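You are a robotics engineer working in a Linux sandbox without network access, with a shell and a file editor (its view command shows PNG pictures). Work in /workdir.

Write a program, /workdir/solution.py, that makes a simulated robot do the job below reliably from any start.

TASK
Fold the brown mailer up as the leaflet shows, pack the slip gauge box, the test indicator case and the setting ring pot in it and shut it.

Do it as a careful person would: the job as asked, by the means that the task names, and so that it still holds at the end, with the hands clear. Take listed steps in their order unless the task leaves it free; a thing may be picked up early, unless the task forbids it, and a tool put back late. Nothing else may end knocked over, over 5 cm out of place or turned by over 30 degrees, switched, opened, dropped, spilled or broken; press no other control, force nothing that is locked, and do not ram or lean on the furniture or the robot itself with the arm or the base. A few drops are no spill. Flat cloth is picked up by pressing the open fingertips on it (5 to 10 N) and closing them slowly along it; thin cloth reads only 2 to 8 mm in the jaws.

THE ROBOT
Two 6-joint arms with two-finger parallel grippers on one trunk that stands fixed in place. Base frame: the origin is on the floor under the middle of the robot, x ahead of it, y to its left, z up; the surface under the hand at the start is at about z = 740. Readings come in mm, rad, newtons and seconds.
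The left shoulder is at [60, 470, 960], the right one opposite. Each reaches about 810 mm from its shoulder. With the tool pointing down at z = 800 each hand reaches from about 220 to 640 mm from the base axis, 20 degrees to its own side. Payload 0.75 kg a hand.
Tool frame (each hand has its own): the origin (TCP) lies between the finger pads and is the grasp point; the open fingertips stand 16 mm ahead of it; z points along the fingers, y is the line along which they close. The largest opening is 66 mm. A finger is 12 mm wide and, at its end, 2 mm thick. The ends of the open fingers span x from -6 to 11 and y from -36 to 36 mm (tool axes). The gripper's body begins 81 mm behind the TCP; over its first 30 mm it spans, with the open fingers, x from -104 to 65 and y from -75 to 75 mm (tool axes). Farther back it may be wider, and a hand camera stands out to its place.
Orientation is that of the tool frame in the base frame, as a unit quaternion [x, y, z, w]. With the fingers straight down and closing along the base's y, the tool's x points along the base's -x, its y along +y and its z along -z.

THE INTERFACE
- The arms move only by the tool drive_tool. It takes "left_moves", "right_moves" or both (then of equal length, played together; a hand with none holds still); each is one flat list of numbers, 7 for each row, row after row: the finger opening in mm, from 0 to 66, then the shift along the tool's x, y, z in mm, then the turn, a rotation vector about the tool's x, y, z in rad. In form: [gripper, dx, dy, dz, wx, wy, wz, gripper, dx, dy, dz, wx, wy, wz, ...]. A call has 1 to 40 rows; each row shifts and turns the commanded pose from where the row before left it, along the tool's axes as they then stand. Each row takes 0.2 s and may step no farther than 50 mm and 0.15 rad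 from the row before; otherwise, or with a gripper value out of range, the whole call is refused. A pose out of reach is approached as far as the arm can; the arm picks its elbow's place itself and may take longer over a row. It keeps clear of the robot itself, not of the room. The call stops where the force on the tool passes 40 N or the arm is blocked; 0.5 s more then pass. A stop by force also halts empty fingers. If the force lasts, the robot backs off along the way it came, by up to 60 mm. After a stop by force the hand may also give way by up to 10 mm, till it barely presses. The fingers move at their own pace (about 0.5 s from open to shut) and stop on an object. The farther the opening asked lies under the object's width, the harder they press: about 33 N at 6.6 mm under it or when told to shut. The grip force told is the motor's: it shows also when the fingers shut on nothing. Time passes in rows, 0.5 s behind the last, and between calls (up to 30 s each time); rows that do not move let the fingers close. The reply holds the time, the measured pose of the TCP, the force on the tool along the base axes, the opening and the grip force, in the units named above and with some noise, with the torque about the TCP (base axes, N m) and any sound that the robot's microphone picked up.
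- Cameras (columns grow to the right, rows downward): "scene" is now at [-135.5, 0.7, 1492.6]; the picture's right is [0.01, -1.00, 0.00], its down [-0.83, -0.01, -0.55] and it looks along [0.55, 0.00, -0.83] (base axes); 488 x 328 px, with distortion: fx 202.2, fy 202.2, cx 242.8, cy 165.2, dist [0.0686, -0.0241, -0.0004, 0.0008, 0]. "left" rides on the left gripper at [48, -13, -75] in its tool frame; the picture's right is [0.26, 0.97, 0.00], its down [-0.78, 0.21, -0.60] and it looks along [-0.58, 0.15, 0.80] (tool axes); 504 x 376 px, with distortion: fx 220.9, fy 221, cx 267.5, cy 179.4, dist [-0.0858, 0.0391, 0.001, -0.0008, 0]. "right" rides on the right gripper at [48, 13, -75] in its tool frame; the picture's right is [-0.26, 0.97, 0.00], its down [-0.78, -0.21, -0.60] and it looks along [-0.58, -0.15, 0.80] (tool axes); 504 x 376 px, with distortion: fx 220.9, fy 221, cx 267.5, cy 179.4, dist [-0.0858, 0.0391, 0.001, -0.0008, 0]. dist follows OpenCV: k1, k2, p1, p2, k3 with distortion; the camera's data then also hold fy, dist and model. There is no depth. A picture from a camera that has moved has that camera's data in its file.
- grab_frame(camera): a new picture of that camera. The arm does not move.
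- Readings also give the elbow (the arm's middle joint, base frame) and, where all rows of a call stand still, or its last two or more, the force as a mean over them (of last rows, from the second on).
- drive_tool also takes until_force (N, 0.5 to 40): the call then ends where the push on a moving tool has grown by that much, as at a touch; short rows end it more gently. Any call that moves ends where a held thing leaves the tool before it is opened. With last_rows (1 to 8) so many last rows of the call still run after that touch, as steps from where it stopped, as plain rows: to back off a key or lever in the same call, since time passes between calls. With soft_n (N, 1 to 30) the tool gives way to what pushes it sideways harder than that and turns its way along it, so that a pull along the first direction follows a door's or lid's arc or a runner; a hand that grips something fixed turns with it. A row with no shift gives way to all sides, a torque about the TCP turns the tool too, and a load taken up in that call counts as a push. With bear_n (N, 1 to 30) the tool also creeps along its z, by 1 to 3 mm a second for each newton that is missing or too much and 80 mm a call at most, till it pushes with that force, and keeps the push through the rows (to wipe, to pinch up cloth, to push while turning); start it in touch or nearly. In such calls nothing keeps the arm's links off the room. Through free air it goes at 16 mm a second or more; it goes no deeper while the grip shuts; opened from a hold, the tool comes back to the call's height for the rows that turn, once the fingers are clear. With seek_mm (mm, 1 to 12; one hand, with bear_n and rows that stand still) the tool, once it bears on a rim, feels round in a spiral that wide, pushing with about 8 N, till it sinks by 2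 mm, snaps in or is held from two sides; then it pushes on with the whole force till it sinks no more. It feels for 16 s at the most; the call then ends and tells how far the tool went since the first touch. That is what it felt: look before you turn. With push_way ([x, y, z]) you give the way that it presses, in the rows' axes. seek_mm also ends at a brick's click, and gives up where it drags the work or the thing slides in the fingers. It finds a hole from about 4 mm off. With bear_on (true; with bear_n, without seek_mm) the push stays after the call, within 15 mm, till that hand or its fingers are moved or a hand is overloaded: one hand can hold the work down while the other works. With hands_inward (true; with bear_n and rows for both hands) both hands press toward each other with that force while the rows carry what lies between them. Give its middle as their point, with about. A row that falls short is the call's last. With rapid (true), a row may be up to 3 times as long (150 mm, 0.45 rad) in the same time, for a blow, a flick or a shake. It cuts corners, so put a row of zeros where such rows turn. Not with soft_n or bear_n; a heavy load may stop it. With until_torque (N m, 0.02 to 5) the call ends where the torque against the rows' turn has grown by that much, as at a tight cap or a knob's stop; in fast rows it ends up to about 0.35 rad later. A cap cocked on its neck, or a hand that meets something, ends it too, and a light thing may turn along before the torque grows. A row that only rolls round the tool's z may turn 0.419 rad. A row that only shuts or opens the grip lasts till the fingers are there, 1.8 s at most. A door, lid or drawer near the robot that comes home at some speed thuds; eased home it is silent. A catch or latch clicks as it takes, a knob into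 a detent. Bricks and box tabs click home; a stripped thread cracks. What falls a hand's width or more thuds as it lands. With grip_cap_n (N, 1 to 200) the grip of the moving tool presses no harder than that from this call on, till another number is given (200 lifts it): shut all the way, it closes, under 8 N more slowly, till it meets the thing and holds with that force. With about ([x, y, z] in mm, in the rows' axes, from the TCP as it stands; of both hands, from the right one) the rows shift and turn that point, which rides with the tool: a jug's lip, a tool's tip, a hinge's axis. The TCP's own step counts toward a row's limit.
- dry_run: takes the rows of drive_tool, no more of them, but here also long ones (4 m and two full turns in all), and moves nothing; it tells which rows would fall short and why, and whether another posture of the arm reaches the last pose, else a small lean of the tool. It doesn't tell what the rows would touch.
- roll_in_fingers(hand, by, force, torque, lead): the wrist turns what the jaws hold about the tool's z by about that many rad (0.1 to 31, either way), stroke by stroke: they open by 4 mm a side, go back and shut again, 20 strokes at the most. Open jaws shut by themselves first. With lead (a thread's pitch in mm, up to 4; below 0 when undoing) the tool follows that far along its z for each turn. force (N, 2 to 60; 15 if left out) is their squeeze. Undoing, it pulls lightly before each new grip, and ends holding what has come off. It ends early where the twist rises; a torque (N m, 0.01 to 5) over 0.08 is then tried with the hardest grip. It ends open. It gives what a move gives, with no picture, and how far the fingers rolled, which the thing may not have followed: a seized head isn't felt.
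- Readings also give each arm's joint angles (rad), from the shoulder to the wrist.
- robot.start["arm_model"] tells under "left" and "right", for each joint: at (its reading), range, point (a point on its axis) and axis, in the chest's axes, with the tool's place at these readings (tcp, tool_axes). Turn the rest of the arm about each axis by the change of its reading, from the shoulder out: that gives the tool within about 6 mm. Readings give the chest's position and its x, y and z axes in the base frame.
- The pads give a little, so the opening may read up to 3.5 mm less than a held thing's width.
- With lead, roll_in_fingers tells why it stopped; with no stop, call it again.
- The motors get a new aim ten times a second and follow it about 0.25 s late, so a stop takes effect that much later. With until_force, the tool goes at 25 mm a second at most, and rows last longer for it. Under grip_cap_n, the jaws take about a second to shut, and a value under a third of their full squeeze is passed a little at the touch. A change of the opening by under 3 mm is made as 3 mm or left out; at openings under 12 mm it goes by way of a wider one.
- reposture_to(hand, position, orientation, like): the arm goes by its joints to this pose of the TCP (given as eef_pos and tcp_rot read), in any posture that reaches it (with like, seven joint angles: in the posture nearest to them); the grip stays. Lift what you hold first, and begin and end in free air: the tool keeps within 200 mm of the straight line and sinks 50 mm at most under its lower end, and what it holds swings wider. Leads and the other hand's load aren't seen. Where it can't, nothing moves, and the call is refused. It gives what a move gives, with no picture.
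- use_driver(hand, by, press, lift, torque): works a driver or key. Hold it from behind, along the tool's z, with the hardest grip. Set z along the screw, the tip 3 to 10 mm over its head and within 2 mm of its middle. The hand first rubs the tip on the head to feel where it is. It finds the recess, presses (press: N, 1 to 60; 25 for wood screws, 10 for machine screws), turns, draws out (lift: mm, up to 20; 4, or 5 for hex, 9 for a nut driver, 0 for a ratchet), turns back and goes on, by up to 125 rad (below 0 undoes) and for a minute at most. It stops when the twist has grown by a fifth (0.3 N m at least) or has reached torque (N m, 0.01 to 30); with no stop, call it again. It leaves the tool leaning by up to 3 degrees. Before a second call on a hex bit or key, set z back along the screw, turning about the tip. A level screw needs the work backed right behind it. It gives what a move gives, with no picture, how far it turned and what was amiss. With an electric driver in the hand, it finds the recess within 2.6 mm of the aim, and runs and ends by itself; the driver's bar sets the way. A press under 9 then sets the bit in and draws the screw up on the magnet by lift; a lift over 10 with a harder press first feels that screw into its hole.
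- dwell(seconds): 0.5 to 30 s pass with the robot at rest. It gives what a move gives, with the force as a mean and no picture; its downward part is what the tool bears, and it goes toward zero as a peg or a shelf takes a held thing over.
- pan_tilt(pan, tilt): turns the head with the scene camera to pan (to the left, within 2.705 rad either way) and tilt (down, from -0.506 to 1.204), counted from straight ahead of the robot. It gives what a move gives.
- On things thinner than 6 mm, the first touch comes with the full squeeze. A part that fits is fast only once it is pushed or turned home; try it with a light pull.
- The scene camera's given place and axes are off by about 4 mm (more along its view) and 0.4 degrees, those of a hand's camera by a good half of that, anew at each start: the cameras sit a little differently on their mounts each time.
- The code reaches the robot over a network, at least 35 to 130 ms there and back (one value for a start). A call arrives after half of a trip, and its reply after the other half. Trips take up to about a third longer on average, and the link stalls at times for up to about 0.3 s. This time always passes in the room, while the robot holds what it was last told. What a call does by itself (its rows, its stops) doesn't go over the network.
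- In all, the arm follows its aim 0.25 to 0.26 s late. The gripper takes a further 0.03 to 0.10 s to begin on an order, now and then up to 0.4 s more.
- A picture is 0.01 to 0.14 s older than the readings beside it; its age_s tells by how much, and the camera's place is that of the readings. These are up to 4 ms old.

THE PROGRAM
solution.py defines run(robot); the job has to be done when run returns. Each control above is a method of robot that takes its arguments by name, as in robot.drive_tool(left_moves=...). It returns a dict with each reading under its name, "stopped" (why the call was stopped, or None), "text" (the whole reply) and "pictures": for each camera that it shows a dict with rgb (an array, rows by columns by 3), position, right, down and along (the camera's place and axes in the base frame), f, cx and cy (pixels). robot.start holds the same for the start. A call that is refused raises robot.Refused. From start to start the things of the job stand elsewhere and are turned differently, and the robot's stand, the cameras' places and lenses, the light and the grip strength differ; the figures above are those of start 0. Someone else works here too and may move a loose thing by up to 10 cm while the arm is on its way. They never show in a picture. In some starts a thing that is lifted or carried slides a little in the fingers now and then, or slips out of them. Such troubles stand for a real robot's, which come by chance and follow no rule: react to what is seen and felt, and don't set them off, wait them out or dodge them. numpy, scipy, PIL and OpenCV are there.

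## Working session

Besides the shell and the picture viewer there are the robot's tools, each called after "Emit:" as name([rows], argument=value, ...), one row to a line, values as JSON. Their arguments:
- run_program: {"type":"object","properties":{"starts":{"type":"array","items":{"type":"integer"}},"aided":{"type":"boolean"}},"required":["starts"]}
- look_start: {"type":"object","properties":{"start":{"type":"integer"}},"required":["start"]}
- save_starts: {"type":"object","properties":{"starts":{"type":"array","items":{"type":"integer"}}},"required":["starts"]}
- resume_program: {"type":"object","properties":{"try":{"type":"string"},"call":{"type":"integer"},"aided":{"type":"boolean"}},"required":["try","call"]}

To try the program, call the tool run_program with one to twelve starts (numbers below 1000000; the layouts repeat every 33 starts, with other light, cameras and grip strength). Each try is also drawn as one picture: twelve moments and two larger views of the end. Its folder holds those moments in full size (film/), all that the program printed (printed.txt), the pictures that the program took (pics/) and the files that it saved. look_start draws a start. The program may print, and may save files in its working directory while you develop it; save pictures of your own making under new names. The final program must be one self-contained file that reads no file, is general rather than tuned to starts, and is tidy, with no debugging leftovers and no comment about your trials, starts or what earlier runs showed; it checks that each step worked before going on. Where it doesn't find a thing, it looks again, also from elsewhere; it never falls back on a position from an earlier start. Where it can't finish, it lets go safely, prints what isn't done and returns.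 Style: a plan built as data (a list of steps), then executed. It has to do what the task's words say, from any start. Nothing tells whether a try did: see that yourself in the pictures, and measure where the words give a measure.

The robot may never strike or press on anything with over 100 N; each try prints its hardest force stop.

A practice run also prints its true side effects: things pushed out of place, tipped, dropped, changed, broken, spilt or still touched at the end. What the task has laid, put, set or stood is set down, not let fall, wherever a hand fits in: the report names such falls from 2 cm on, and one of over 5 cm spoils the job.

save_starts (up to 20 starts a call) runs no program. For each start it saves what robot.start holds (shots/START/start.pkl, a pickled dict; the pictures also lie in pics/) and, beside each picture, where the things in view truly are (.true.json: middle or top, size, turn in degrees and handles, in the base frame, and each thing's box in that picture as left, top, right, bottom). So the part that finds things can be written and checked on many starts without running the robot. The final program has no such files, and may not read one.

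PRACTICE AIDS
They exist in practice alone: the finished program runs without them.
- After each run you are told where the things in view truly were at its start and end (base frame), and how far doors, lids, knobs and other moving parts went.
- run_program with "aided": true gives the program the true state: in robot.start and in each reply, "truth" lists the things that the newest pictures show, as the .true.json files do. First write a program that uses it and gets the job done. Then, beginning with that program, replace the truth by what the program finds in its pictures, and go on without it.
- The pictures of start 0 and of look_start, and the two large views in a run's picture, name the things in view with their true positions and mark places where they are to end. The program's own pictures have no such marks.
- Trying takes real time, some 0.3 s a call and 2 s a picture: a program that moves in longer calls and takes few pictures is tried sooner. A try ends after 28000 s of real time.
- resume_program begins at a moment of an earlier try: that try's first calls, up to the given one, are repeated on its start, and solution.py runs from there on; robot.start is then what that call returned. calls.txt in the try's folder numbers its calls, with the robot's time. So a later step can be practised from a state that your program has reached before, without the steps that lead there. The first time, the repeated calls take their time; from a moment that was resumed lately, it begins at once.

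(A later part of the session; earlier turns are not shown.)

Emit:
run_program(starts=[166,167,168,169,170,172,173,174,175,176,204,237])

```text
start 166: the program ran to its end; ended at 1081 s after 604 calls; force stops 0; side effects: none; picture: runs/103_start166/film.png
truly, at the start (base frame, mm): brown mailer middle [305.0, -253.0, 741.0], turned -70.0 degrees; slip gauge box middle [523.0, 75.0, 754.0], turned -94.0 degrees; brown mailer inside top [308.0, -252.0, 743.0], turned -70.0 degrees; test indicator case middle [444.0, 86.0, 754.0], turned -103.0 degrees; setting ring pot middle [367.0, 97.0, 754.0], turned -98.0 degrees; brown mailer back wall middle [383.0, -225.0, 741.0], turned to -0.0 degrees (shut 90.0, open 0.0); brown mailer lid middle [459.0, -197.0, 741.0], turned to -0.0 degrees (shut 90.0, open 0.0); brown mailer left back ear middle [340.0, -113.0, 741.0], turned to 0.0 degrees (shut 90.0, open 0.0); outgoing tray middle [444.0, 86.0, 747.0], turned -98.0 degrees; brown mailer left outer wall middle [261.0, -136.0, 741.0], turned to -0.0 degrees (shut 90.0, open 0.0); brown mailer right back ear middle [423.0, -337.0, 741.0], turned to 0.0 degrees (shut 90.0, open 0.0); brown mailer left inner wall middle [241.0, -81.0, 741.0], turned to 0.0 degrees (shut 90.0, open 0.0); brown mailer front wall middle [227.0, -282.0, 741.0], turned to 0.0 degrees (shut 90.0, open 0.0); brown mailer left lid wing middle [424.0, -96.0, 741.0], turned to 0.0 degrees (shut 90.0, open 0.0); brown mailer right outer wall middle [348.0, -371.0, 741.0], turned to -0.0 degrees (shut 90.0, open 0.0); brown mailer left wall top middle [251.0, -108.0, 741.0], turned to 0.0 degrees (shut 90.0, open 0.0)
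truly, at the end (base frame, mm): brown mailer left wall top middle [391.0, -47.0, 795.0], turned to 80.1 degrees (shut 90.0, open 0.0); brown mailer right wall top middle [391.0, -238.0, 795.0], turned to 79.6 degrees (shut 90.0, open 0.0); brown mailer left lid wing middle [391.0, -55.0, 773.0], turned to 88.8 degrees (shut 90.0, open 0.0); brown mailer left outer wall middle [391.0, -44.0, 768.0], turned to 89.6 degrees (shut 90.0, open 0.0); brown mailer left inner wall middle [391.0, -51.0, 770.0], turned to 99.0 degrees (shut 90.0, open 0.0); brown mailer right lid wing middle [391.0, -230.0, 773.0], turned to 88.8 degrees (shut 90.0, open 0.0); brown mailer right inner wall middle [391.0, -234.0, 770.0], turned to 99.5 degrees (shut 90.0, open 0.0); brown mailer right outer wall middle [391.0, -241.0, 768.0], turned to 89.6 degrees (shut 90.0, open 0.0); brown mailer lid middle [391.0, -142.0, 792.0], turned to 91.5 degrees (shut 90.0, open 0.0); brown mailer front wall middle [334.0, -142.0, 768.0], turned to 89.4 degrees (shut 90.0, open 0.0); brown mailer tuck flap middle [337.0, -142.0, 767.0], turned to 88.0 degrees (shut 90.0, open 0.0); outgoing tray middle [445.0, 85.0, 747.0], turned -100.0 degrees; brown mailer back wall middle [447.0, -142.0, 768.0], turned to 90.9 degrees (shut 90.0, open 0.0); red banana plug middle [502.0, 195.0, 746.0], turned -90.0 degrees; red banana plug middle [502.0, 235.0, 746.0], turned -90.0 degrees; yellow banana plug middle [502.0, 280.0, 746.0], turned -90.0 degrees
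truly, parts that move: brown mailer back wall turns from 90 (shut) to 0 (open) degrees: -0 at the start, -0 to 161.7 on the way, 90.9 at the end; brown mailer lid turns from 90 (shut) to 0 (open) degrees: -0 at the start, -1.2 to 91.5 on the way, 91.5 at the end; brown mailer left back ear turns from 90 (shut) to 0 (open) degrees: 0 at the start, -76.6 to 148.9 on the way, 89.5 at the end; brown mailer left outer wall turns from 90 (shut) to 0 (open) degrees: -0 at the start, -0 to 90.5 on the way, 89.6 at the end; brown mailer right back ear turns from 90 (shut) to 0 (open) degrees: 0 at the start, -43.2 to 153 on the way, 89.5 at the end; brown mailer left inner wall turns from 90 (shut) to 0 (open) degrees: 0 at the start, 0 to 110.4 on the way, 99 at the end; brown mailer front wall turns from 90 (shut) to 0 (open) degrees: 0 at the start, 0 to 91.4 on the way, 89.4 at the end; brown mailer left lid wing turns from 90 (shut) to 0 (open) degrees: 0 at the start, 0 to 118.4 on the way, 88.8 at the end
The mailer is folded, packed and shut.

start 167: the program ran to its end; ended at 1042 s after 573 calls; force stops 0; side effects: none; picture: runs/103_start167/film.png
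truly, at the start (base frame, mm): brown mailer middle [398.0, -346.0, 741.0], turned -82.0 degrees; slip gauge box middle [577.0, 41.0, 754.0], turned -98.0 degrees; brown mailer inside top [402.0, -345.0, 743.0], turned -82.0 degrees; test indicator case middle [499.0, 58.0, 754.0], turned -107.0 degrees; setting ring pot middle [422.0, 75.0, 754.0], turned -102.0 degrees; brown mailer front wall middle [316.0, -357.0, 741.0], turned to 0.0 degrees (shut 90.0, open 0.0); brown mailer back wall middle [480.0, -335.0, 741.0], turned to -0.0 degrees (shut 90.0, open 0.0); outgoing tray middle [499.0, 58.0, 747.0], turned -102.0 degrees; brown mailer left outer wall middle [381.0, -222.0, 741.0], turned to -0.0 degrees (shut 90.0, open 0.0); brown mailer right outer wall middle [415.0, -470.0, 741.0], turned to -0.0 degrees (shut 90.0, open 0.0); brown mailer left front ear middle [301.0, -239.0, 741.0], turned to -0.0 degrees (shut 90.0, open 0.0); brown mailer left back ear middle [462.0, -216.0, 741.0], turned to 0.0 degrees (shut 90.0, open 0.0); brown mailer left wall top middle [377.0, -193.0, 741.0], turned to 0.0 degrees (shut 90.0, open 0.0); brown mailer right front ear middle [334.0, -476.0, 741.0], turned to -0.0 degrees (shut 90.0, open 0.0); brown mailer right back ear middle [495.0, -453.0, 741.0], turned to 0.0 degrees (shut 90.0, open 0.0); brown mailer right wall top middle [419.0, -499.0, 741.0], turned to 0.0 degrees (shut 90.0, open 0.0)
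truly, at the end (base frame, mm): brown mailer left wall top middle [391.0, -78.0, 795.0], turned to 79.9 degrees (shut 90.0, open 0.0); brown mailer right wall top middle [390.0, -269.0, 795.0], turned to 80.1 degrees (shut 90.0, open 0.0); brown mailer left lid wing middle [391.0, -86.0, 773.0], turned to 88.8 degrees (shut 90.0, open 0.0); brown mailer left outer wall middle [391.0, -75.0, 768.0], turned to 89.6 degrees (shut 90.0, open 0.0); brown mailer left inner wall middle [391.0, -82.0, 770.0], turned to 99.2 degrees (shut 90.0, open 0.0); brown mailer right lid wing middle [390.0, -261.0, 773.0], turned to 88.8 degrees (shut 90.0, open 0.0); brown mailer right inner wall middle [390.0, -265.0, 770.0], turned to 99.0 degrees (shut 90.0, open 0.0); brown mailer right outer wall middle [390.0, -272.0, 768.0], turned to 89.6 degrees (shut 90.0, open 0.0); brown mailer lid middle [391.0, -174.0, 792.0], turned to 91.4 degrees (shut 90.0, open 0.0); brown mailer front wall middle [334.0, -173.0, 768.0], turned to 89.4 degrees (shut 90.0, open 0.0); brown mailer tuck flap middle [337.0, -173.0, 767.0], turned to 88.1 degrees (shut 90.0, open 0.0); brown mailer back wall middle [447.0, -174.0, 768.0], turned to 91.0 degrees (shut 90.0, open 0.0); outgoing tray middle [498.0, 66.0, 747.0], turned -103.0 degrees; red banana plug middle [552.0, 195.0, 746.0], turned -90.0 degrees; red banana plug middle [552.0, 235.0, 746.0], turned -90.0 degrees; yellow banana plug middle [552.0, 280.0, 746.0], turned -90.0 degrees
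truly, parts that move: brown mailer front wall turns from 90 (shut) to 0 (open) degrees: 0 at the start, 0 to 91.1 on the way, 89.4 at the end; brown mailer back wall turns from 90 (shut) to 0 (open) degrees: -0 at the start, -0 to 161.4 on the way, 91 at the end; brown mailer left outer wall turns from 90 (shut) to 0 (open) degrees: -0 at the start, -0.1 to 90.5 on the way, 89.6 at the end; brown mailer right outer wall turns from 90 (shut) to 0 (open) degrees: -0 at the start, -0.2 to 90.5 on the way, 89.6 at the end; brown mailer left front ear turns from 90 (shut) to 0 (open) degrees: -0 at the start, -0 to 157.8 on the way, 89.5 at the end; brown mailer left back ear turns from 90 (shut) to 0 (open) degrees: 0 at the start, -75.5 to 148.9 on the way, 89.5 at the end; brown mailer left wall top turns from 90 (shut) to 0 (open) degrees: 0 at the start, -0.3 to 98.8 on the way, 79.9 at the end; brown mailer right front ear turns from 90 (shut) to 0 (open) degrees: -0 at the start, -0 to 154.1 on the way, 89.5 at the end
The mailer is folded, packed and shut.

start 168: the program ran to its end; ended at 1060 s after 585 calls; force stops 0; side effects: none; picture: runs/103_start168/film.png
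truly, at the start (base frame, mm): brown mailer middle [360.0, -369.0, 741.0], turned -96.0 degrees; slip gauge box middle [526.0, 2.0, 754.0], turned -90.0 degrees; brown mailer inside top [364.0, -369.0, 743.0], turned -96.0 degrees; test indicator case middle [446.0, 7.0, 754.0], turned -99.0 degrees; setting ring pot middle [369.0, 13.0, 754.0], turned -94.0 degrees; outgoing tray middle [446.0, 7.0, 747.0], turned -94.0 degrees; brown mailer left inner wall middle [378.0, -185.0, 741.0], turned to 0.0 degrees (shut 90.0, open 0.0); brown mailer right outer wall middle [348.0, -493.0, 741.0], turned to -0.0 degrees (shut 90.0, open 0.0); brown mailer right front ear middle [267.0, -480.0, 741.0], turned to -0.0 degrees (shut 90.0, open 0.0); brown mailer front wall middle [278.0, -361.0, 741.0], turned to 0.0 degrees (shut 90.0, open 0.0); brown mailer left wall top middle [375.0, -215.0, 741.0], turned to 0.0 degrees (shut 90.0, open 0.0); brown mailer right wall top middle [345.0, -523.0, 741.0], turned to 0.0 degrees (shut 90.0, open 0.0); brown mailer left front ear middle [290.0, -242.0, 741.0], turned to -0.0 degrees (shut 90.0, open 0.0); brown mailer right back ear middle [429.0, -496.0, 741.0], turned to 0.0 degrees (shut 90.0, open 0.0); brown mailer back wall middle [443.0, -377.0, 741.0], turned to -0.0 degrees (shut 90.0, open 0.0); brown mailer right inner wall middle [342.0, -552.0, 741.0], turned to 0.0 degrees (shut 90.0, open 0.0)
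truly, at the end (base frame, mm): brown mailer left wall top middle [393.0, -115.0, 795.0], turned to 80.3 degrees (shut 90.0, open 0.0); brown mailer right wall top middle [395.0, -305.0, 795.0], turned to 79.9 degrees (shut 90.0, open 0.0); brown mailer left lid wing middle [393.0, -123.0, 773.0], turned to 88.8 degrees (shut 90.0, open 0.0); brown mailer left outer wall middle [393.0, -112.0, 768.0], turned to 89.6 degrees (shut 90.0, open 0.0); brown mailer left inner wall middle [393.0, -119.0, 770.0], turned to 98.9 degrees (shut 90.0, open 0.0); brown mailer right lid wing middle [395.0, -297.0, 773.0], turned to 88.8 degrees (shut 90.0, open 0.0); brown mailer right inner wall middle [395.0, -301.0, 770.0], turned to 99.2 degrees (shut 90.0, open 0.0); brown mailer right outer wall middle [395.0, -309.0, 768.0], turned to 89.6 degrees (shut 90.0, open 0.0); brown mailer lid middle [394.0, -210.0, 792.0], turned to 91.5 degrees (shut 90.0, open 0.0); brown mailer front wall middle [337.0, -211.0, 768.0], turned to 89.4 degrees (shut 90.0, open 0.0); brown mailer tuck flap middle [340.0, -211.0, 767.0], turned to 88.0 degrees (shut 90.0, open 0.0); outgoing tray middle [444.0, 16.0, 747.0], turned -94.0 degrees; brown mailer back wall middle [450.0, -209.0, 768.0], turned to 90.9 degrees (shut 90.0, open 0.0); red banana plug middle [502.0, 145.0, 746.0], turned -90.0 degrees; red banana plug middle [502.0, 185.0, 746.0], turned -90.0 degrees; yellow banana plug middle [502.0, 230.0, 746.0], turned -90.0 degrees
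truly, parts that move: brown mailer left inner wall turns from 90 (shut) to 0 (open) degrees: 0 at the start, 0 to 108.9 on the way, 98.9 at the end; brown mailer right outer wall turns from 90 (shut) to 0 (open) degrees: -0 at the start, -0.1 to 90.5 on the way, 89.6 at the end; brown mailer right front ear turns from 90 (shut) to 0 (open) degrees: -0 at the start, -0 to 151.2 on the way, 89.5 at the end; brown mailer front wall turns from 90 (shut) to 0 (open) degrees: 0 at the start, 0 to 91.2 on the way, 89.4 at the end; brown mailer left wall top turns from 90 (shut) to 0 (open) degrees: 0 at the start, -0.3 to 99 on the way, 80.3 at the end; brown mailer right wall top turns from 90 (shut) to 0 (open) degrees: 0 at the start, 0 to 98.4 on the way, 79.9 at the end; brown mailer left front ear turns from 90 (shut) to 0 (open) degrees: -0 at the start, -0 to 158.2 on the way, 89.5 at the end; brown mailer right back ear turns from 90 (shut) to 0 (open) degrees: 0 at the start, -41.2 to 151.2 on the way, 89.5 at the end
The mailer is folded, packed and shut.

start 169: the program ran to its end; ended at 1023 s after 589 calls; force stops 0; side effects: none; picture: runs/103_start169/film.png
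truly, at the start (base frame, mm): brown mailer middle [387.0, -242.0, 741.0], turned -88.0 degrees; slip gauge box middle [567.0, 33.0, 754.0], turned -89.0 degrees; brown mailer inside top [391.0, -242.0, 743.0], turned -88.0 degrees; test indicator case middle [487.0, 37.0, 754.0], turned -98.0 degrees; setting ring pot middle [410.0, 42.0, 754.0], turned -93.0 degrees; brown mailer left inner wall middle [381.0, -58.0, 741.0], turned to 0.0 degrees (shut 90.0, open 0.0); outgoing tray middle [487.0, 37.0, 747.0], turned -93.0 degrees; brown mailer left wall top middle [382.0, -88.0, 741.0], turned to 0.0 degrees (shut 90.0, open 0.0); brown mailer right outer wall middle [392.0, -367.0, 741.0], turned to -0.0 degrees (shut 90.0, open 0.0); brown mailer right front ear middle [310.0, -365.0, 741.0], turned to -0.0 degrees (shut 90.0, open 0.0); brown mailer right wall top middle [393.0, -397.0, 741.0], turned to 0.0 degrees (shut 90.0, open 0.0); brown mailer left outer wall middle [383.0, -117.0, 741.0], turned to -0.0 degrees (shut 90.0, open 0.0); brown mailer front wall middle [304.0, -245.0, 741.0], turned to 0.0 degrees (shut 90.0, open 0.0); brown mailer left front ear middle [301.0, -126.0, 741.0], turned to -0.0 degrees (shut 90.0, open 0.0); brown mailer right inner wall middle [394.0, -426.0, 741.0], turned to 0.0 degrees (shut 90.0, open 0.0); brown mailer right back ear middle [473.0, -359.0, 741.0], turned to 0.0 degrees (shut 90.0, open 0.0)
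truly, at the end (base frame, mm): brown mailer left wall top middle [387.0, -88.0, 795.0], turned to 80.1 degrees (shut 90.0, open 0.0); brown mailer right wall top middle [391.0, -278.0, 795.0], turned to 80.2 degrees (shut 90.0, open 0.0); brown mailer left lid wing middle [387.0, -96.0, 773.0], turned to 88.8 degrees (shut 90.0, open 0.0); brown mailer left outer wall middle [387.0, -85.0, 768.0], turned to 89.6 degrees (shut 90.0, open 0.0); brown mailer left inner wall middle [387.0, -92.0, 770.0], turned to 99.0 degrees (shut 90.0, open 0.0); brown mailer right lid wing middle [391.0, -270.0, 773.0], turned to 88.8 degrees (shut 90.0, open 0.0); brown mailer right inner wall middle [391.0, -274.0, 770.0], turned to 98.9 degrees (shut 90.0, open 0.0); brown mailer right outer wall middle [391.0, -282.0, 768.0], turned to 89.5 degrees (shut 90.0, open 0.0); brown mailer lid middle [390.0, -183.0, 792.0], turned to 91.5 degrees (shut 90.0, open 0.0); brown mailer front wall middle [332.0, -184.0, 768.0], turned to 89.4 degrees (shut 90.0, open 0.0); brown mailer tuck flap middle [335.0, -184.0, 767.0], turned to 88.0 degrees (shut 90.0, open 0.0); brown mailer back wall middle [445.0, -182.0, 768.0], turned to 90.9 degrees (shut 90.0, open 0.0); outgoing tray middle [486.0, 34.0, 747.0], turned -93.0 degrees; red banana plug middle [552.0, 195.0, 746.0], turned -90.0 degrees; red banana plug middle [552.0, 235.0, 746.0], turned -90.0 degrees; black banana plug middle [552.0, -575.0, 746.0], turned -90.0 degrees
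truly, parts that move: brown mailer left inner wall turns from 90 (shut) to 0 (open) degrees: 0 at the start, 0 to 109.8 on the way, 99 at the end; brown mailer left wall top turns from 90 (shut) to 0 (open) degrees: 0 at the start, -0.3 to 99 on the way, 80.1 at the end; brown mailer right outer wall turns from 90 (shut) to 0 (open) degrees: -0 at the start, -0.1 to 90.5 on the way, 89.5 at the end; brown mailer right front ear turns from 90 (shut) to 0 (open) degrees: -0 at the start, -0 to 153 on the way, 89.5 at the end; brown mailer right wall top turns from 90 (shut) to 0 (open) degrees: 0 at the start, 0 to 98.7 on the way, 80.2 at the end; brown mailer left outer wall turns from 90 (shut) to 0 (open) degrees: -0 at the start, -0 to 90.5 on the way, 89.6 at the end; brown mailer front wall turns from 90 (shut) to 0 (open) degrees: 0 at the start, 0 to 91.1 on the way, 89.4 at the end; brown mailer left front ear turns from 90 (shut) to 0 (open) degrees: -0 at the start, -0 to 160.9 on the way, 89.5 at the end
The mailer is folded, packed and shut.

start 170: the program ran to its end; ended at 1093 s after 611 calls; force stops 0; side effects: none; picture: runs/103_start170/film.png
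truly, at the start (base frame, mm): brown mailer middle [403.0, -304.0, 741.0], turned -82.0 degrees; slip gauge box middle [395.0, 57.0, 754.0], turned 97.0 degrees; brown mailer inside top [407.0, -303.0, 743.0], turned -82.0 degrees; test indicator case middle [475.0, 61.0, 754.0], turned 88.0 degrees; setting ring pot middle [553.0, 65.0, 754.0], turned 93.0 degrees; brown mailer back wall middle [485.0, -293.0, 741.0], turned to -0.0 degrees (shut 90.0, open 0.0); brown mailer lid middle [566.0, -281.0, 741.0], turned to -0.0 degrees (shut 90.0, open 0.0); brown mailer right back ear middle [500.0, -411.0, 741.0], turned to 0.0 degrees (shut 90.0, open 0.0); brown mailer left back ear middle [468.0, -174.0, 741.0], turned to 0.0 degrees (shut 90.0, open 0.0); brown mailer front wall middle [321.0, -315.0, 741.0], turned to 0.0 degrees (shut 90.0, open 0.0); brown mailer right outer wall middle [420.0, -428.0, 741.0], turned to -0.0 degrees (shut 90.0, open 0.0); brown mailer left outer wall middle [386.0, -180.0, 741.0], turned to -0.0 degrees (shut 90.0, open 0.0); brown mailer right lid wing middle [582.0, -387.0, 741.0], turned to 0.0 degrees (shut 90.0, open 0.0); brown mailer left lid wing middle [553.0, -176.0, 741.0], turned to 0.0 degrees (shut 90.0, open 0.0); brown mailer right wall top middle [424.0, -457.0, 741.0], turned to 0.0 degrees (shut 90.0, open 0.0); brown mailer left wall top middle [382.0, -150.0, 741.0], turned to 0.0 degrees (shut 90.0, open 0.0)
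truly, at the end (base frame, mm): brown mailer left wall top middle [375.0, -61.0, 795.0], turned to 80.1 degrees (shut 90.0, open 0.0); brown mailer right wall top middle [374.0, -251.0, 795.0], turned to 79.9 degrees (shut 90.0, open 0.0); brown mailer left lid wing middle [376.0, -69.0, 773.0], turned to 88.8 degrees (shut 90.0, open 0.0); brown mailer left outer wall middle [376.0, -58.0, 768.0], turned to 89.6 degrees (shut 90.0, open 0.0); brown mailer left inner wall middle [375.0, -65.0, 770.0], turned to 99.0 degrees (shut 90.0, open 0.0); brown mailer right lid wing middle [374.0, -244.0, 773.0], turned to 88.8 degrees (shut 90.0, open 0.0); brown mailer right inner wall middle [374.0, -248.0, 770.0], turned to 99.2 degrees (shut 90.0, open 0.0); brown mailer right outer wall middle [374.0, -255.0, 768.0], turned to 89.6 degrees (shut 90.0, open 0.0); brown mailer lid middle [376.0, -156.0, 792.0], turned to 91.5 degrees (shut 90.0, open 0.0); brown mailer front wall middle [318.0, -156.0, 768.0], turned to 89.4 degrees (shut 90.0, open 0.0); brown mailer tuck flap middle [321.0, -156.0, 767.0], turned to 88.0 degrees (shut 90.0, open 0.0); brown mailer back wall middle [431.0, -157.0, 768.0], turned to 90.9 degrees (shut 90.0, open 0.0); outgoing tray middle [473.0, 65.0, 747.0], turned 91.0 degrees; red banana plug middle [552.0, 195.0, 746.0], turned -90.0 degrees; red banana plug middle [552.0, 235.0, 746.0], turned -90.0 degrees; yellow banana plug middle [552.0, 280.0, 746.0], turned -90.0 degrees
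truly, parts that move: brown mailer back wall turns from 90 (shut) to 0 (open) degrees: -0 at the start, -0 to 161.1 on the way, 90.9 at the end; brown mailer lid turns from 90 (shut) to 0 (open) degrees: -0 at the start, -0 to 91.5 on the way, 91.5 at the end; brown mailer right back ear turns from 90 (shut) to 0 (open) degrees: 0 at the start, -41.8 to 151.3 on the way, 89.5 at the end; brown mailer left back ear turns from 90 (shut) to 0 (open) degrees: 0 at the start, -74.7 to 150.6 on the way, 89.5 at the end; brown mailer front wall turns from 90 (shut) to 0 (open) degrees: 0 at the start, 0 to 91.2 on the way, 89.4 at the end; brown mailer right outer wall turns from 90 (shut) to 0 (open) degrees: -0 at the start, -0.1 to 90.5 on the way, 89.6 at the end; brown mailer left outer wall turns from 90 (shut) to 0 (open) degrees: -0 at the start, -0 to 90.5 on the way, 89.6 at the end; brown mailer right lid wing turns from 90 (shut) to 0 (open) degrees: 0 at the start, -0.7 to 117.2 on the way, 88.8 at the end
The mailer is folded, packed and shut.

start 172: the program ran to its end; ended at 1031 s after 599 calls; force stops 0; side effects: none; picture: runs/103_start172/film.png
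truly, at the start (base frame, mm): brown mailer middle [361.0, -150.0, 741.0], turned -81.0 degrees; slip gauge box middle [567.0, 130.0, 754.0], turned -91.0 degrees; brown mailer inside top [365.0, -149.0, 743.0], turned -81.0 degrees; test indicator case middle [487.0, 136.0, 754.0], turned -100.0 degrees; setting ring pot middle [410.0, 143.0, 754.0], turned -95.0 degrees; brown mailer right outer wall middle [379.0, -273.0, 741.0], turned to -0.0 degrees (shut 90.0, open 0.0); brown mailer back wall middle [443.0, -137.0, 741.0], turned to -0.0 degrees (shut 90.0, open 0.0); brown mailer front wall middle [279.0, -162.0, 741.0], turned to 0.0 degrees (shut 90.0, open 0.0); brown mailer right back ear middle [459.0, -256.0, 741.0], turned to 0.0 degrees (shut 90.0, open 0.0); brown mailer right wall top middle [384.0, -303.0, 741.0], turned to 0.0 degrees (shut 90.0, open 0.0); brown mailer right front ear middle [298.0, -280.0, 741.0], turned to -0.0 degrees (shut 90.0, open 0.0); brown mailer right inner wall middle [388.0, -332.0, 741.0], turned to 0.0 degrees (shut 90.0, open 0.0); brown mailer left inner wall middle [333.0, 32.0, 741.0], turned to 0.0 degrees (shut 90.0, open 0.0); brown mailer left wall top middle [338.0, 3.0, 741.0], turned to 0.0 degrees (shut 90.0, open 0.0); brown mailer lid middle [523.0, -125.0, 741.0], turned to -0.0 degrees (shut 90.0, open 0.0); brown mailer right lid wing middle [540.0, -230.0, 741.0], turned to 0.0 degrees (shut 90.0, open 0.0)
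truly, at the end (base frame, mm): brown mailer left wall top middle [399.0, 8.0, 795.0], turned to 80.0 degrees (shut 90.0, open 0.0); brown mailer right wall top middle [400.0, -182.0, 795.0], turned to 79.3 degrees (shut 90.0, open 0.0); brown mailer left lid wing middle [399.0, 1.0, 773.0], turned to 88.8 degrees (shut 90.0, open 0.0); brown mailer right lid wing middle [400.0, -174.0, 773.0], turned to 88.8 degrees (shut 90.0, open 0.0); brown mailer left outer wall middle [399.0, 12.0, 768.0], turned to 89.6 degrees (shut 90.0, open 0.0); brown mailer left inner wall middle [399.0, 5.0, 770.0], turned to 99.1 degrees (shut 90.0, open 0.0); brown mailer right inner wall middle [400.0, -178.0, 770.0], turned to 99.8 degrees (shut 90.0, open 0.0); brown mailer right outer wall middle [400.0, -185.0, 768.0], turned to 89.6 degrees (shut 90.0, open 0.0); brown mailer lid middle [400.0, -87.0, 792.0], turned to 91.5 degrees (shut 90.0, open 0.0); brown mailer front wall middle [342.0, -87.0, 768.0], turned to 89.4 degrees (shut 90.0, open 0.0); brown mailer tuck flap middle [346.0, -87.0, 767.0], turned to 88.0 degrees (shut 90.0, open 0.0); brown mailer back wall middle [455.0, -87.0, 768.0], turned to 90.9 degrees (shut 90.0, open 0.0); outgoing tray middle [487.0, 140.0, 747.0], turned -97.0 degrees; red banana plug middle [552.0, 245.0, 746.0], turned -90.0 degrees; red banana plug middle [552.0, 285.0, 746.0], turned -90.0 degrees; yellow banana plug middle [552.0, 330.0, 746.0], turned -90.0 degrees
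truly, parts that move: brown mailer right outer wall turns from 90 (shut) to 0 (open) degrees: -0 at the start, -0 to 90.5 on the way, 89.6 at the end; brown mailer back wall turns from 90 (shut) to 0 (open) degrees: -0 at the start, -0 to 160.9 on the way, 90.9 at the end; brown mailer front wall turns from 90 (shut) to 0 (open) degrees: 0 at the start, 0 to 91.1 on the way, 89.4 at the end; brown mailer right back ear turns from 90 (shut) to 0 (open) degrees: 0 at the start, -74.1 to 145.5 on the way, 89.5 at the end; brown mailer right wall top turns from 90 (shut) to 0 (open) degrees: 0 at the start, 0 to 98 on the way, 79.3 at the end; brown mailer right front ear turns from 90 (shut) to 0 (open) degrees: -0 at the start, -0 to 156.1 on the way, 89.5 at the end; brown mailer right inner wall turns from 90 (shut) to 0 (open) degrees: 0 at the start, 0 to 110.5 on the way, 99.8 at the end; brown mailer left inner wall turns from 90 (shut) to 0 (open) degrees: 0 at the start, 0 to 110.1 on the way, 99.1 at the end
The mailer is folded, packed and shut.

start 173: the program ran to its end; ended at 1025 s after 588 calls; force stops 0; side effects: none; picture: runs/103_start173/film.png
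truly, at the start (base frame, mm): brown mailer middle [432.0, -245.0, 741.0], turned -132.0 degrees; slip gauge box middle [372.0, 100.0, 754.0], turned 177.0 degrees; brown mailer inside top [435.0, -247.0, 743.0], turned -132.0 degrees; test indicator case middle [382.0, 180.0, 754.0], turned 168.0 degrees; setting ring pot middle [392.0, 257.0, 754.0], turned 173.0 degrees; brown mailer front wall middle [370.0, -189.0, 741.0], turned to 0.0 degrees (shut 90.0, open 0.0); brown mailer right front ear middle [291.0, -279.0, 741.0], turned to -0.0 degrees (shut 90.0, open 0.0); brown mailer left front ear middle [451.0, -101.0, 741.0], turned to -0.0 degrees (shut 90.0, open 0.0); brown mailer right outer wall middle [349.0, -338.0, 741.0], turned to -0.0 degrees (shut 90.0, open 0.0); brown mailer left outer wall middle [515.0, -152.0, 741.0], turned to -0.0 degrees (shut 90.0, open 0.0); brown mailer back wall middle [494.0, -300.0, 741.0], turned to -0.0 degrees (shut 90.0, open 0.0); brown mailer right wall top middle [329.0, -360.0, 741.0], turned to 0.0 degrees (shut 90.0, open 0.0); outgoing tray middle [382.0, 180.0, 747.0], turned 173.0 degrees; brown mailer left wall top middle [535.0, -129.0, 741.0], turned to 0.0 degrees (shut 90.0, open 0.0); brown mailer right inner wall middle [309.0, -382.0, 741.0], turned to 0.0 degrees (shut 90.0, open 0.0); brown mailer right back ear middle [413.0, -388.0, 741.0], turned to 0.0 degrees (shut 90.0, open 0.0)
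truly, at the end (base frame, mm): brown mailer left wall top middle [378.0, -7.0, 795.0], turned to 80.0 degrees (shut 90.0, open 0.0); brown mailer right wall top middle [381.0, -198.0, 795.0], turned to 79.7 degrees (shut 90.0, open 0.0); brown mailer left lid wing middle [378.0, -15.0, 773.0], turned to 88.8 degrees (shut 90.0, open 0.0); brown mailer right lid wing middle [381.0, -190.0, 773.0], turned to 88.8 degrees (shut 90.0, open 0.0); brown mailer left outer wall middle [378.0, -4.0, 768.0], turned to 89.6 degrees (shut 90.0, open 0.0); brown mailer left inner wall middle [378.0, -11.0, 770.0], turned to 99.1 degrees (shut 90.0, open 0.0); brown mailer right inner wall middle [381.0, -194.0, 770.0], turned to 99.4 degrees (shut 90.0, open 0.0); brown mailer right outer wall middle [381.0, -201.0, 768.0], turned to 89.6 degrees (shut 90.0, open 0.0); brown mailer lid middle [380.0, -102.0, 792.0], turned to 91.5 degrees (shut 90.0, open 0.0); brown mailer front wall middle [322.0, -103.0, 768.0], turned to 89.4 degrees (shut 90.0, open 0.0); brown mailer tuck flap middle [326.0, -103.0, 767.0], turned to 88.0 degrees (shut 90.0, open 0.0); brown mailer back wall middle [435.0, -101.0, 768.0], turned to 90.9 degrees (shut 90.0, open 0.0); outgoing tray middle [379.0, 184.0, 747.0], turned 171.0 degrees; red banana plug middle [552.0, 245.0, 746.0], turned -90.0 degrees; red banana plug middle [552.0, 285.0, 746.0], turned -90.0 degrees; yellow banana plug middle [552.0, 330.0, 746.0], turned -90.0 degrees
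truly, parts that move: brown mailer front wall turns from 90 (shut) to 0 (open) degrees: 0 at the start, 0 to 91.3 on the way, 89.4 at the end; brown mailer right front ear turns from 90 (shut) to 0 (open) degrees: -0 at the start, -0 to 153.5 on the way, 89.5 at the end; brown mailer left front ear turns from 90 (shut) to 0 (open) degrees: -0 at the start, -0 to 156.8 on the way, 89.5 at the end; brown mailer right outer wall turns from 90 (shut) to 0 (open) degrees: -0 at the start, -0.1 to 90.5 on the way, 89.6 at the end; brown mailer left outer wall turns from 90 (shut) to 0 (open) degrees: -0 at the start, -0 to 90.5 on the way, 89.6 at the end; brown mailer back wall turns from 90 (shut) to 0 (open) degrees: -0 at the start, -0 to 161.4 on the way, 90.9 at the end; brown mailer right wall top turns from 90 (shut) to 0 (open) degrees: 0 at the start, 0 to 98.6 on the way, 79.7 at the end; brown mailer left wall top turns from 90 (shut) to 0 (open) degrees: 0 at the start, -0.3 to 98.8 on the way, 80 at the end
The mailer is folded, packed and shut.

start 174: the program ran to its end; ended at 942 s after 551 calls; force stops 0; side effects: none; picture: runs/103_start174/film.png
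truly, at the start (base frame, mm): brown mailer middle [352.0, -125.0, 741.0], turned -106.0 degrees; slip gauge box middle [553.0, 211.0, 754.0], turned -91.0 degrees; brown mailer inside top [356.0, -126.0, 743.0], turned -106.0 degrees; test indicator case middle [474.0, 218.0, 754.0], turned -100.0 degrees; setting ring pot middle [396.0, 224.0, 754.0], turned -95.0 degrees; brown mailer back wall middle [432.0, -148.0, 741.0], turned to -0.0 degrees (shut 90.0, open 0.0); brown mailer lid middle [510.0, -170.0, 741.0], turned to -0.0 degrees (shut 90.0, open 0.0); brown mailer front wall middle [272.0, -103.0, 741.0], turned to 0.0 degrees (shut 90.0, open 0.0); brown mailer right back ear middle [398.0, -263.0, 741.0], turned to 0.0 degrees (shut 90.0, open 0.0); brown mailer left back ear middle [463.0, -33.0, 741.0], turned to 0.0 degrees (shut 90.0, open 0.0); brown mailer right outer wall middle [318.0, -245.0, 741.0], turned to -0.0 degrees (shut 90.0, open 0.0); brown mailer left outer wall middle [386.0, -5.0, 741.0], turned to -0.0 degrees (shut 90.0, open 0.0); brown mailer right wall top middle [309.0, -274.0, 741.0], turned to 0.0 degrees (shut 90.0, open 0.0); brown mailer left wall top middle [394.0, 24.0, 741.0], turned to 0.0 degrees (shut 90.0, open 0.0); brown mailer right lid wing middle [482.0, -273.0, 741.0], turned to 0.0 degrees (shut 90.0, open 0.0); brown mailer left lid wing middle [541.0, -69.0, 741.0], turned to 0.0 degrees (shut 90.0, open 0.0)
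truly, at the end (base frame, mm): brown mailer left wall top middle [392.0, 81.0, 795.0], turned to 80.0 degrees (shut 90.0, open 0.0); brown mailer right wall top middle [386.0, -110.0, 795.0], turned to 79.9 degrees (shut 90.0, open 0.0); brown mailer left lid wing middle [391.0, 73.0, 773.0], turned to 88.8 degrees (shut 90.0, open 0.0); brown mailer right lid wing middle [386.0, -102.0, 773.0], turned to 88.8 degrees (shut 90.0, open 0.0); brown mailer left inner wall middle [392.0, 77.0, 770.0], turned to 99.1 degrees (shut 90.0, open 0.0); brown mailer left outer wall middle [392.0, 84.0, 768.0], turned to 89.6 degrees (shut 90.0, open 0.0); brown mailer right outer wall middle [386.0, -113.0, 768.0], turned to 89.6 degrees (shut 90.0, open 0.0); brown mailer right inner wall middle [386.0, -106.0, 770.0], turned to 99.2 degrees (shut 90.0, open 0.0); brown mailer lid middle [389.0, -14.0, 792.0], turned to 91.1 degrees (shut 90.0, open 0.0); brown mailer front wall middle [332.0, -13.0, 768.0], turned to 89.1 degrees (shut 90.0, open 0.0); brown mailer tuck flap middle [335.0, -13.0, 767.0], turned to 88.4 degrees (shut 90.0, open 0.0); brown mailer back wall middle [445.0, -16.0, 768.0], turned to 91.3 degrees (shut 90.0, open 0.0); outgoing tray middle [480.0, 214.0, 747.0], turned -95.0 degrees; red banana plug middle [552.0, 345.0, 746.0], turned -90.0 degrees; red banana plug middle [552.0, 385.0, 746.0], turned -90.0 degrees; black banana plug middle [552.0, -425.0, 746.0], turned -90.0 degrees
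truly, parts that move: brown mailer back wall turns from 90 (shut) to 0 (open) degrees: -0 at the start, -0 to 160.7 on the way, 91.3 at the end; brown mailer lid turns from 90 (shut) to 0 (open) degrees: -0 at the start, -0.6 to 91.1 on the way, 91.1 at the end; brown mailer front wall turns from 90 (shut) to 0 (open) degrees: 0 at the start, 0 to 91.3 on the way, 89.1 at the end; brown mailer right back ear turns from 90 (shut) to 0 (open) degrees: 0 at the start, -73.3 to 148 on the way, 89.5 at the end; brown mailer left back ear turns from 90 (shut) to 0 (open) degrees: 0 at the start, -73.3 to 152.4 on the way, 89.5 at the end; brown mailer right outer wall turns from 90 (shut) to 0 (open) degrees: -0 at the start, -0 to 90.5 on the way, 89.6 at the end; brown mailer left outer wall turns from 90 (shut) to 0 (open) degrees: -0 at the start, -0 to 90.5 on the way, 89.6 at the end; brown mailer right wall top turns from 90 (shut) to 0 (open) degrees: 0 at the start, 0 to 98.9 on the way, 79.9 at the end
The mailer is folded, packed and shut.

start 175: the program ran to its end; ended at 998 s after 577 calls; force stops 0; side effects: none; picture: runs/103_start175/film.png
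truly, at the start (base frame, mm): brown mailer middle [396.0, -139.0, 741.0], turned -88.0 degrees; slip gauge box middle [403.0, 172.0, 754.0], turned 96.0 degrees; brown mailer inside top [400.0, -139.0, 743.0], turned -88.0 degrees; test indicator case middle [483.0, 175.0, 754.0], turned 87.0 degrees; setting ring pot middle [561.0, 178.0, 754.0], turned 92.0 degrees; outgoing tray middle [483.0, 175.0, 747.0], turned 92.0 degrees; brown mailer front wall middle [313.0, -141.0, 741.0], turned to 0.0 degrees (shut 90.0, open 0.0); brown mailer left inner wall middle [391.0, 45.0, 741.0], turned to 0.0 degrees (shut 90.0, open 0.0); brown mailer left front ear middle [311.0, -22.0, 741.0], turned to -0.0 degrees (shut 90.0, open 0.0); brown mailer right front ear middle [318.0, -261.0, 741.0], turned to -0.0 degrees (shut 90.0, open 0.0); brown mailer left wall top middle [392.0, 16.0, 741.0], turned to 0.0 degrees (shut 90.0, open 0.0); brown mailer left outer wall middle [393.0, -14.0, 741.0], turned to -0.0 degrees (shut 90.0, open 0.0); brown mailer right outer wall middle [399.0, -264.0, 741.0], turned to -0.0 degrees (shut 90.0, open 0.0); brown mailer back wall middle [479.0, -137.0, 741.0], turned to -0.0 degrees (shut 90.0, open 0.0); brown mailer right wall top middle [400.0, -294.0, 741.0], turned to 0.0 degrees (shut 90.0, open 0.0); brown mailer left back ear middle [475.0, -17.0, 741.0], turned to 0.0 degrees (shut 90.0, open 0.0)
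truly, at the end (base frame, mm): brown mailer right wall top middle [386.0, -142.0, 795.0], turned to 79.6 degrees (shut 90.0, open 0.0); brown mailer left wall top middle [388.0, 49.0, 795.0], turned to 80.1 degrees (shut 90.0, open 0.0); brown mailer right lid wing middle [386.0, -134.0, 773.0], turned to 88.8 degrees (shut 90.0, open 0.0); brown mailer left lid wing middle [388.0, 41.0, 773.0], turned to 88.8 degrees (shut 90.0, open 0.0); brown mailer right inner wall middle [386.0, -138.0, 770.0], turned to 99.5 degrees (shut 90.0, open 0.0); brown mailer right outer wall middle [386.0, -145.0, 768.0], turned to 89.6 degrees (shut 90.0, open 0.0); brown mailer left outer wall middle [388.0, 52.0, 768.0], turned to 89.6 degrees (shut 90.0, open 0.0); brown mailer left inner wall middle [388.0, 45.0, 770.0], turned to 99.0 degrees (shut 90.0, open 0.0); brown mailer lid middle [387.0, -47.0, 792.0], turned to 91.2 degrees (shut 90.0, open 0.0); brown mailer front wall middle [330.0, -46.0, 768.0], turned to 89.2 degrees (shut 90.0, open 0.0); brown mailer tuck flap middle [333.0, -46.0, 767.0], turned to 88.4 degrees (shut 90.0, open 0.0); brown mailer back wall middle [443.0, -47.0, 768.0], turned to 91.2 degrees (shut 90.0, open 0.0); outgoing tray middle [483.0, 175.0, 747.0], turned 91.0 degrees; red banana plug middle [602.0, 295.0, 746.0], turned -90.0 degrees; red banana plug middle [602.0, 335.0, 746.0], turned -90.0 degrees; yellow banana plug middle [602.0, 380.0, 746.0], turned -90.0 degrees
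truly, parts that move: brown mailer front wall turns from 90 (shut) to 0 (open) degrees: 0 at the start, 0 to 91.4 on the way, 89.2 at the end; brown mailer left inner wall turns from 90 (shut) to 0 (open) degrees: 0 at the start, 0 to 110 on the way, 99 at the end; brown mailer left front ear turns from 90 (shut) to 0 (open) degrees: -0 at the start, -0 to 158.8 on the way, 89.5 at the end; brown mailer right front ear turns from 90 (shut) to 0 (open) degrees: -0 at the start, -0 to 152 on the way, 89.5 at the end; brown mailer left wall top turns from 90 (shut) to 0 (open) degrees: 0 at the start, -0.3 to 99.1 on the way, 80.1 at the end; brown mailer left outer wall turns from 90 (shut) to 0 (open) degrees: -0 at the start, -0 to 90.5 on the way, 89.6 at the end; brown mailer right outer wall turns from 90 (shut) to 0 (open) degrees: -0 at the start, -0 to 90.5 on the way, 89.6 at the end; brown mailer back wall turns from 90 (shut) to 0 (open) degrees: -0 at the start, -0 to 161.5 on the way, 91.2 at the end
The mailer is folded, packed and shut.

start 176: the program ran to its end; ended at 1036 s after 598 calls; force stops 1, the hardest at 40 N; side effects: none; picture: runs/103_start176/film.png
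truly, at the start (base frame, mm): brown mailer middle [460.0, -291.0, 741.0], turned -176.0 degrees; slip gauge box middle [500.0, 44.0, 754.0], turned -84.0 degrees; brown mailer inside top [460.0, -295.0, 743.0], turned -176.0 degrees; test indicator case middle [420.0, 42.0, 754.0], turned -93.0 degrees; setting ring pot middle [342.0, 40.0, 754.0], turned -88.0 degrees; brown mailer right outer wall middle [335.0, -299.0, 741.0], turned to -0.0 degrees (shut 90.0, open 0.0); outgoing tray middle [420.0, 42.0, 747.0], turned -88.0 degrees; brown mailer right front ear middle [335.0, -217.0, 741.0], turned to -0.0 degrees (shut 90.0, open 0.0); brown mailer right wall top middle [305.0, -301.0, 741.0], turned to 0.0 degrees (shut 90.0, open 0.0); brown mailer front wall middle [454.0, -209.0, 741.0], turned to 0.0 degrees (shut 90.0, open 0.0); brown mailer right inner wall middle [276.0, -303.0, 741.0], turned to 0.0 degrees (shut 90.0, open 0.0); brown mailer right back ear middle [345.0, -380.0, 741.0], turned to 0.0 degrees (shut 90.0, open 0.0); brown mailer back wall middle [465.0, -374.0, 741.0], turned to -0.0 degrees (shut 90.0, open 0.0); brown mailer right lid wing middle [364.0, -463.0, 741.0], turned to 0.0 degrees (shut 90.0, open 0.0); brown mailer lid middle [470.0, -456.0, 741.0], turned to -0.0 degrees (shut 90.0, open 0.0); brown mailer left outer wall middle [584.0, -284.0, 741.0], turned to -0.0 degrees (shut 90.0, open 0.0)
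truly, at the end (base frame, mm): brown mailer left wall top middle [383.0, -76.0, 795.0], turned to 80.3 degrees (shut 90.0, open 0.0); brown mailer right wall top middle [386.0, -266.0, 795.0], turned to 79.7 degrees (shut 90.0, open 0.0); brown mailer left lid wing middle [384.0, -84.0, 773.0], turned to 88.8 degrees (shut 90.0, open 0.0); brown mailer left outer wall middle [383.0, -72.0, 768.0], turned to 89.6 degrees (shut 90.0, open 0.0); brown mailer right lid wing middle [386.0, -258.0, 773.0], turned to 88.8 degrees (shut 90.0, open 0.0); brown mailer left inner wall middle [383.0, -80.0, 770.0], turned to 98.8 degrees (shut 90.0, open 0.0); brown mailer right inner wall middle [386.0, -262.0, 770.0], turned to 99.4 degrees (shut 90.0, open 0.0); brown mailer right outer wall middle [386.0, -269.0, 768.0], turned to 89.6 degrees (shut 90.0, open 0.0); brown mailer lid middle [385.0, -171.0, 792.0], turned to 91.3 degrees (shut 90.0, open 0.0); brown mailer front wall middle [328.0, -172.0, 768.0], turned to 89.3 degrees (shut 90.0, open 0.0); brown mailer tuck flap middle [331.0, -172.0, 767.0], turned to 88.2 degrees (shut 90.0, open 0.0); outgoing tray middle [413.0, 47.0, 747.0], turned -88.0 degrees; brown mailer back wall middle [441.0, -170.0, 768.0], turned to 91.1 degrees (shut 90.0, open 0.0); red banana plug middle [552.0, 145.0, 746.0], turned -90.0 degrees; red banana plug middle [552.0, 185.0, 746.0], turned -90.0 degrees; yellow banana plug middle [552.0, 230.0, 746.0], turned -90.0 degrees
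truly, parts that move: brown mailer right outer wall turns from 90 (shut) to 0 (open) degrees: -0 at the start, -0 to 90.5 on the way, 89.6 at the end; brown mailer right front ear turns from 90 (shut) to 0 (open) degrees: -0 at the start, -0 to 153.2 on the way, 89.5 at the end; brown mailer right wall top turns from 90 (shut) to 0 (open) degrees: 0 at the start, -0.5 to 99 on the way, 79.7 at the end; brown mailer front wall turns from 90 (shut) to 0 (open) degrees: 0 at the start, 0 to 91.4 on the way, 89.3 at the end; brown mailer right inner wall turns from 90 (shut) to 0 (open) degrees: 0 at the start, 0 to 109.8 on the way, 99.4 at the end; brown mailer right back ear turns from 90 (shut) to 0 (open) degrees: 0 at the start, -41.7 to 154 on the way, 89.5 at the end; brown mailer back wall turns from 90 (shut) to 0 (open) degrees: -0 at the start, -0 to 161.1 on the way, 91.1 at the end; brown mailer right lid wing turns from 90 (shut) to 0 (open) degrees: 0 at the start, -0.9 to 111 on the way, 88.8 at the end
The mailer is folded, packed and shut.

start 204: the program ran to its end; ended at 1131 s after 626 calls; force stops 0; side effects: none; picture: runs/103_start204/film.png
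truly, at the start (base frame, mm): brown mailer middle [312.0, -312.0, 741.0], turned -107.0 degrees; slip gauge box middle [437.0, 12.0, 754.0], turned -91.0 degrees; brown mailer inside top [316.0, -313.0, 743.0], turned -107.0 degrees; test indicator case middle [358.0, 19.0, 754.0], turned -100.0 degrees; setting ring pot middle [280.0, 26.0, 754.0], turned -95.0 degrees; brown mailer back wall middle [392.0, -336.0, 741.0], turned to -0.0 degrees (shut 90.0, open 0.0); brown mailer lid middle [469.0, -359.0, 741.0], turned to -0.0 degrees (shut 90.0, open 0.0); brown mailer right back ear middle [356.0, -450.0, 741.0], turned to 0.0 degrees (shut 90.0, open 0.0); brown mailer right lid wing middle [440.0, -461.0, 741.0], turned to 0.0 degrees (shut 90.0, open 0.0); brown mailer right outer wall middle [276.0, -432.0, 741.0], turned to -0.0 degrees (shut 90.0, open 0.0); brown mailer left back ear middle [425.0, -221.0, 741.0], turned to 0.0 degrees (shut 90.0, open 0.0); brown mailer left lid wing middle [501.0, -258.0, 741.0], turned to 0.0 degrees (shut 90.0, open 0.0); brown mailer right wall top middle [267.0, -460.0, 741.0], turned to 0.0 degrees (shut 90.0, open 0.0); brown mailer tuck flap middle [544.0, -381.0, 741.0], turned to -0.0 degrees (shut 90.0, open 0.0); brown mailer front wall middle [233.0, -288.0, 741.0], turned to 0.0 degrees (shut 90.0, open 0.0); brown mailer left outer wall middle [348.0, -192.0, 741.0], turned to -0.0 degrees (shut 90.0, open 0.0)
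truly, at the end (base frame, mm): brown mailer left wall top middle [386.0, -105.0, 795.0], turned to 80.3 degrees (shut 90.0, open 0.0); brown mailer right wall top middle [388.0, -295.0, 795.0], turned to 78.3 degrees (shut 90.0, open 0.0); brown mailer left lid wing middle [387.0, -113.0, 773.0], turned to 88.8 degrees (shut 90.0, open 0.0); brown mailer left outer wall middle [386.0, -102.0, 768.0], turned to 89.6 degrees (shut 90.0, open 0.0); brown mailer left inner wall middle [386.0, -109.0, 770.0], turned to 98.8 degrees (shut 90.0, open 0.0); brown mailer right front ear middle [356.0, -296.0, 767.0], turned to 89.5 degrees (shut 90.0, open 0.0); brown mailer right lid wing middle [388.0, -288.0, 773.0], turned to 88.8 degrees (shut 90.0, open 0.0); brown mailer right inner wall middle [388.0, -292.0, 770.0], turned to 100.8 degrees (shut 90.0, open 0.0); brown mailer right outer wall middle [388.0, -299.0, 768.0], turned to 89.6 degrees (shut 90.0, open 0.0); brown mailer lid middle [388.0, -200.0, 792.0], turned to 91.5 degrees (shut 90.0, open 0.0); brown mailer front wall middle [330.0, -201.0, 768.0], turned to 89.4 degrees (shut 90.0, open 0.0); brown mailer tuck flap middle [333.0, -201.0, 767.0], turned to 88.0 degrees (shut 90.0, open 0.0); outgoing tray middle [360.0, 21.0, 747.0], turned -94.0 degrees; brown mailer back wall middle [443.0, -200.0, 768.0], turned to 90.9 degrees (shut 90.0, open 0.0); red banana plug middle [452.0, 145.0, 746.0], turned -90.0 degrees; red banana plug middle [452.0, 185.0, 746.0], turned -90.0 degrees
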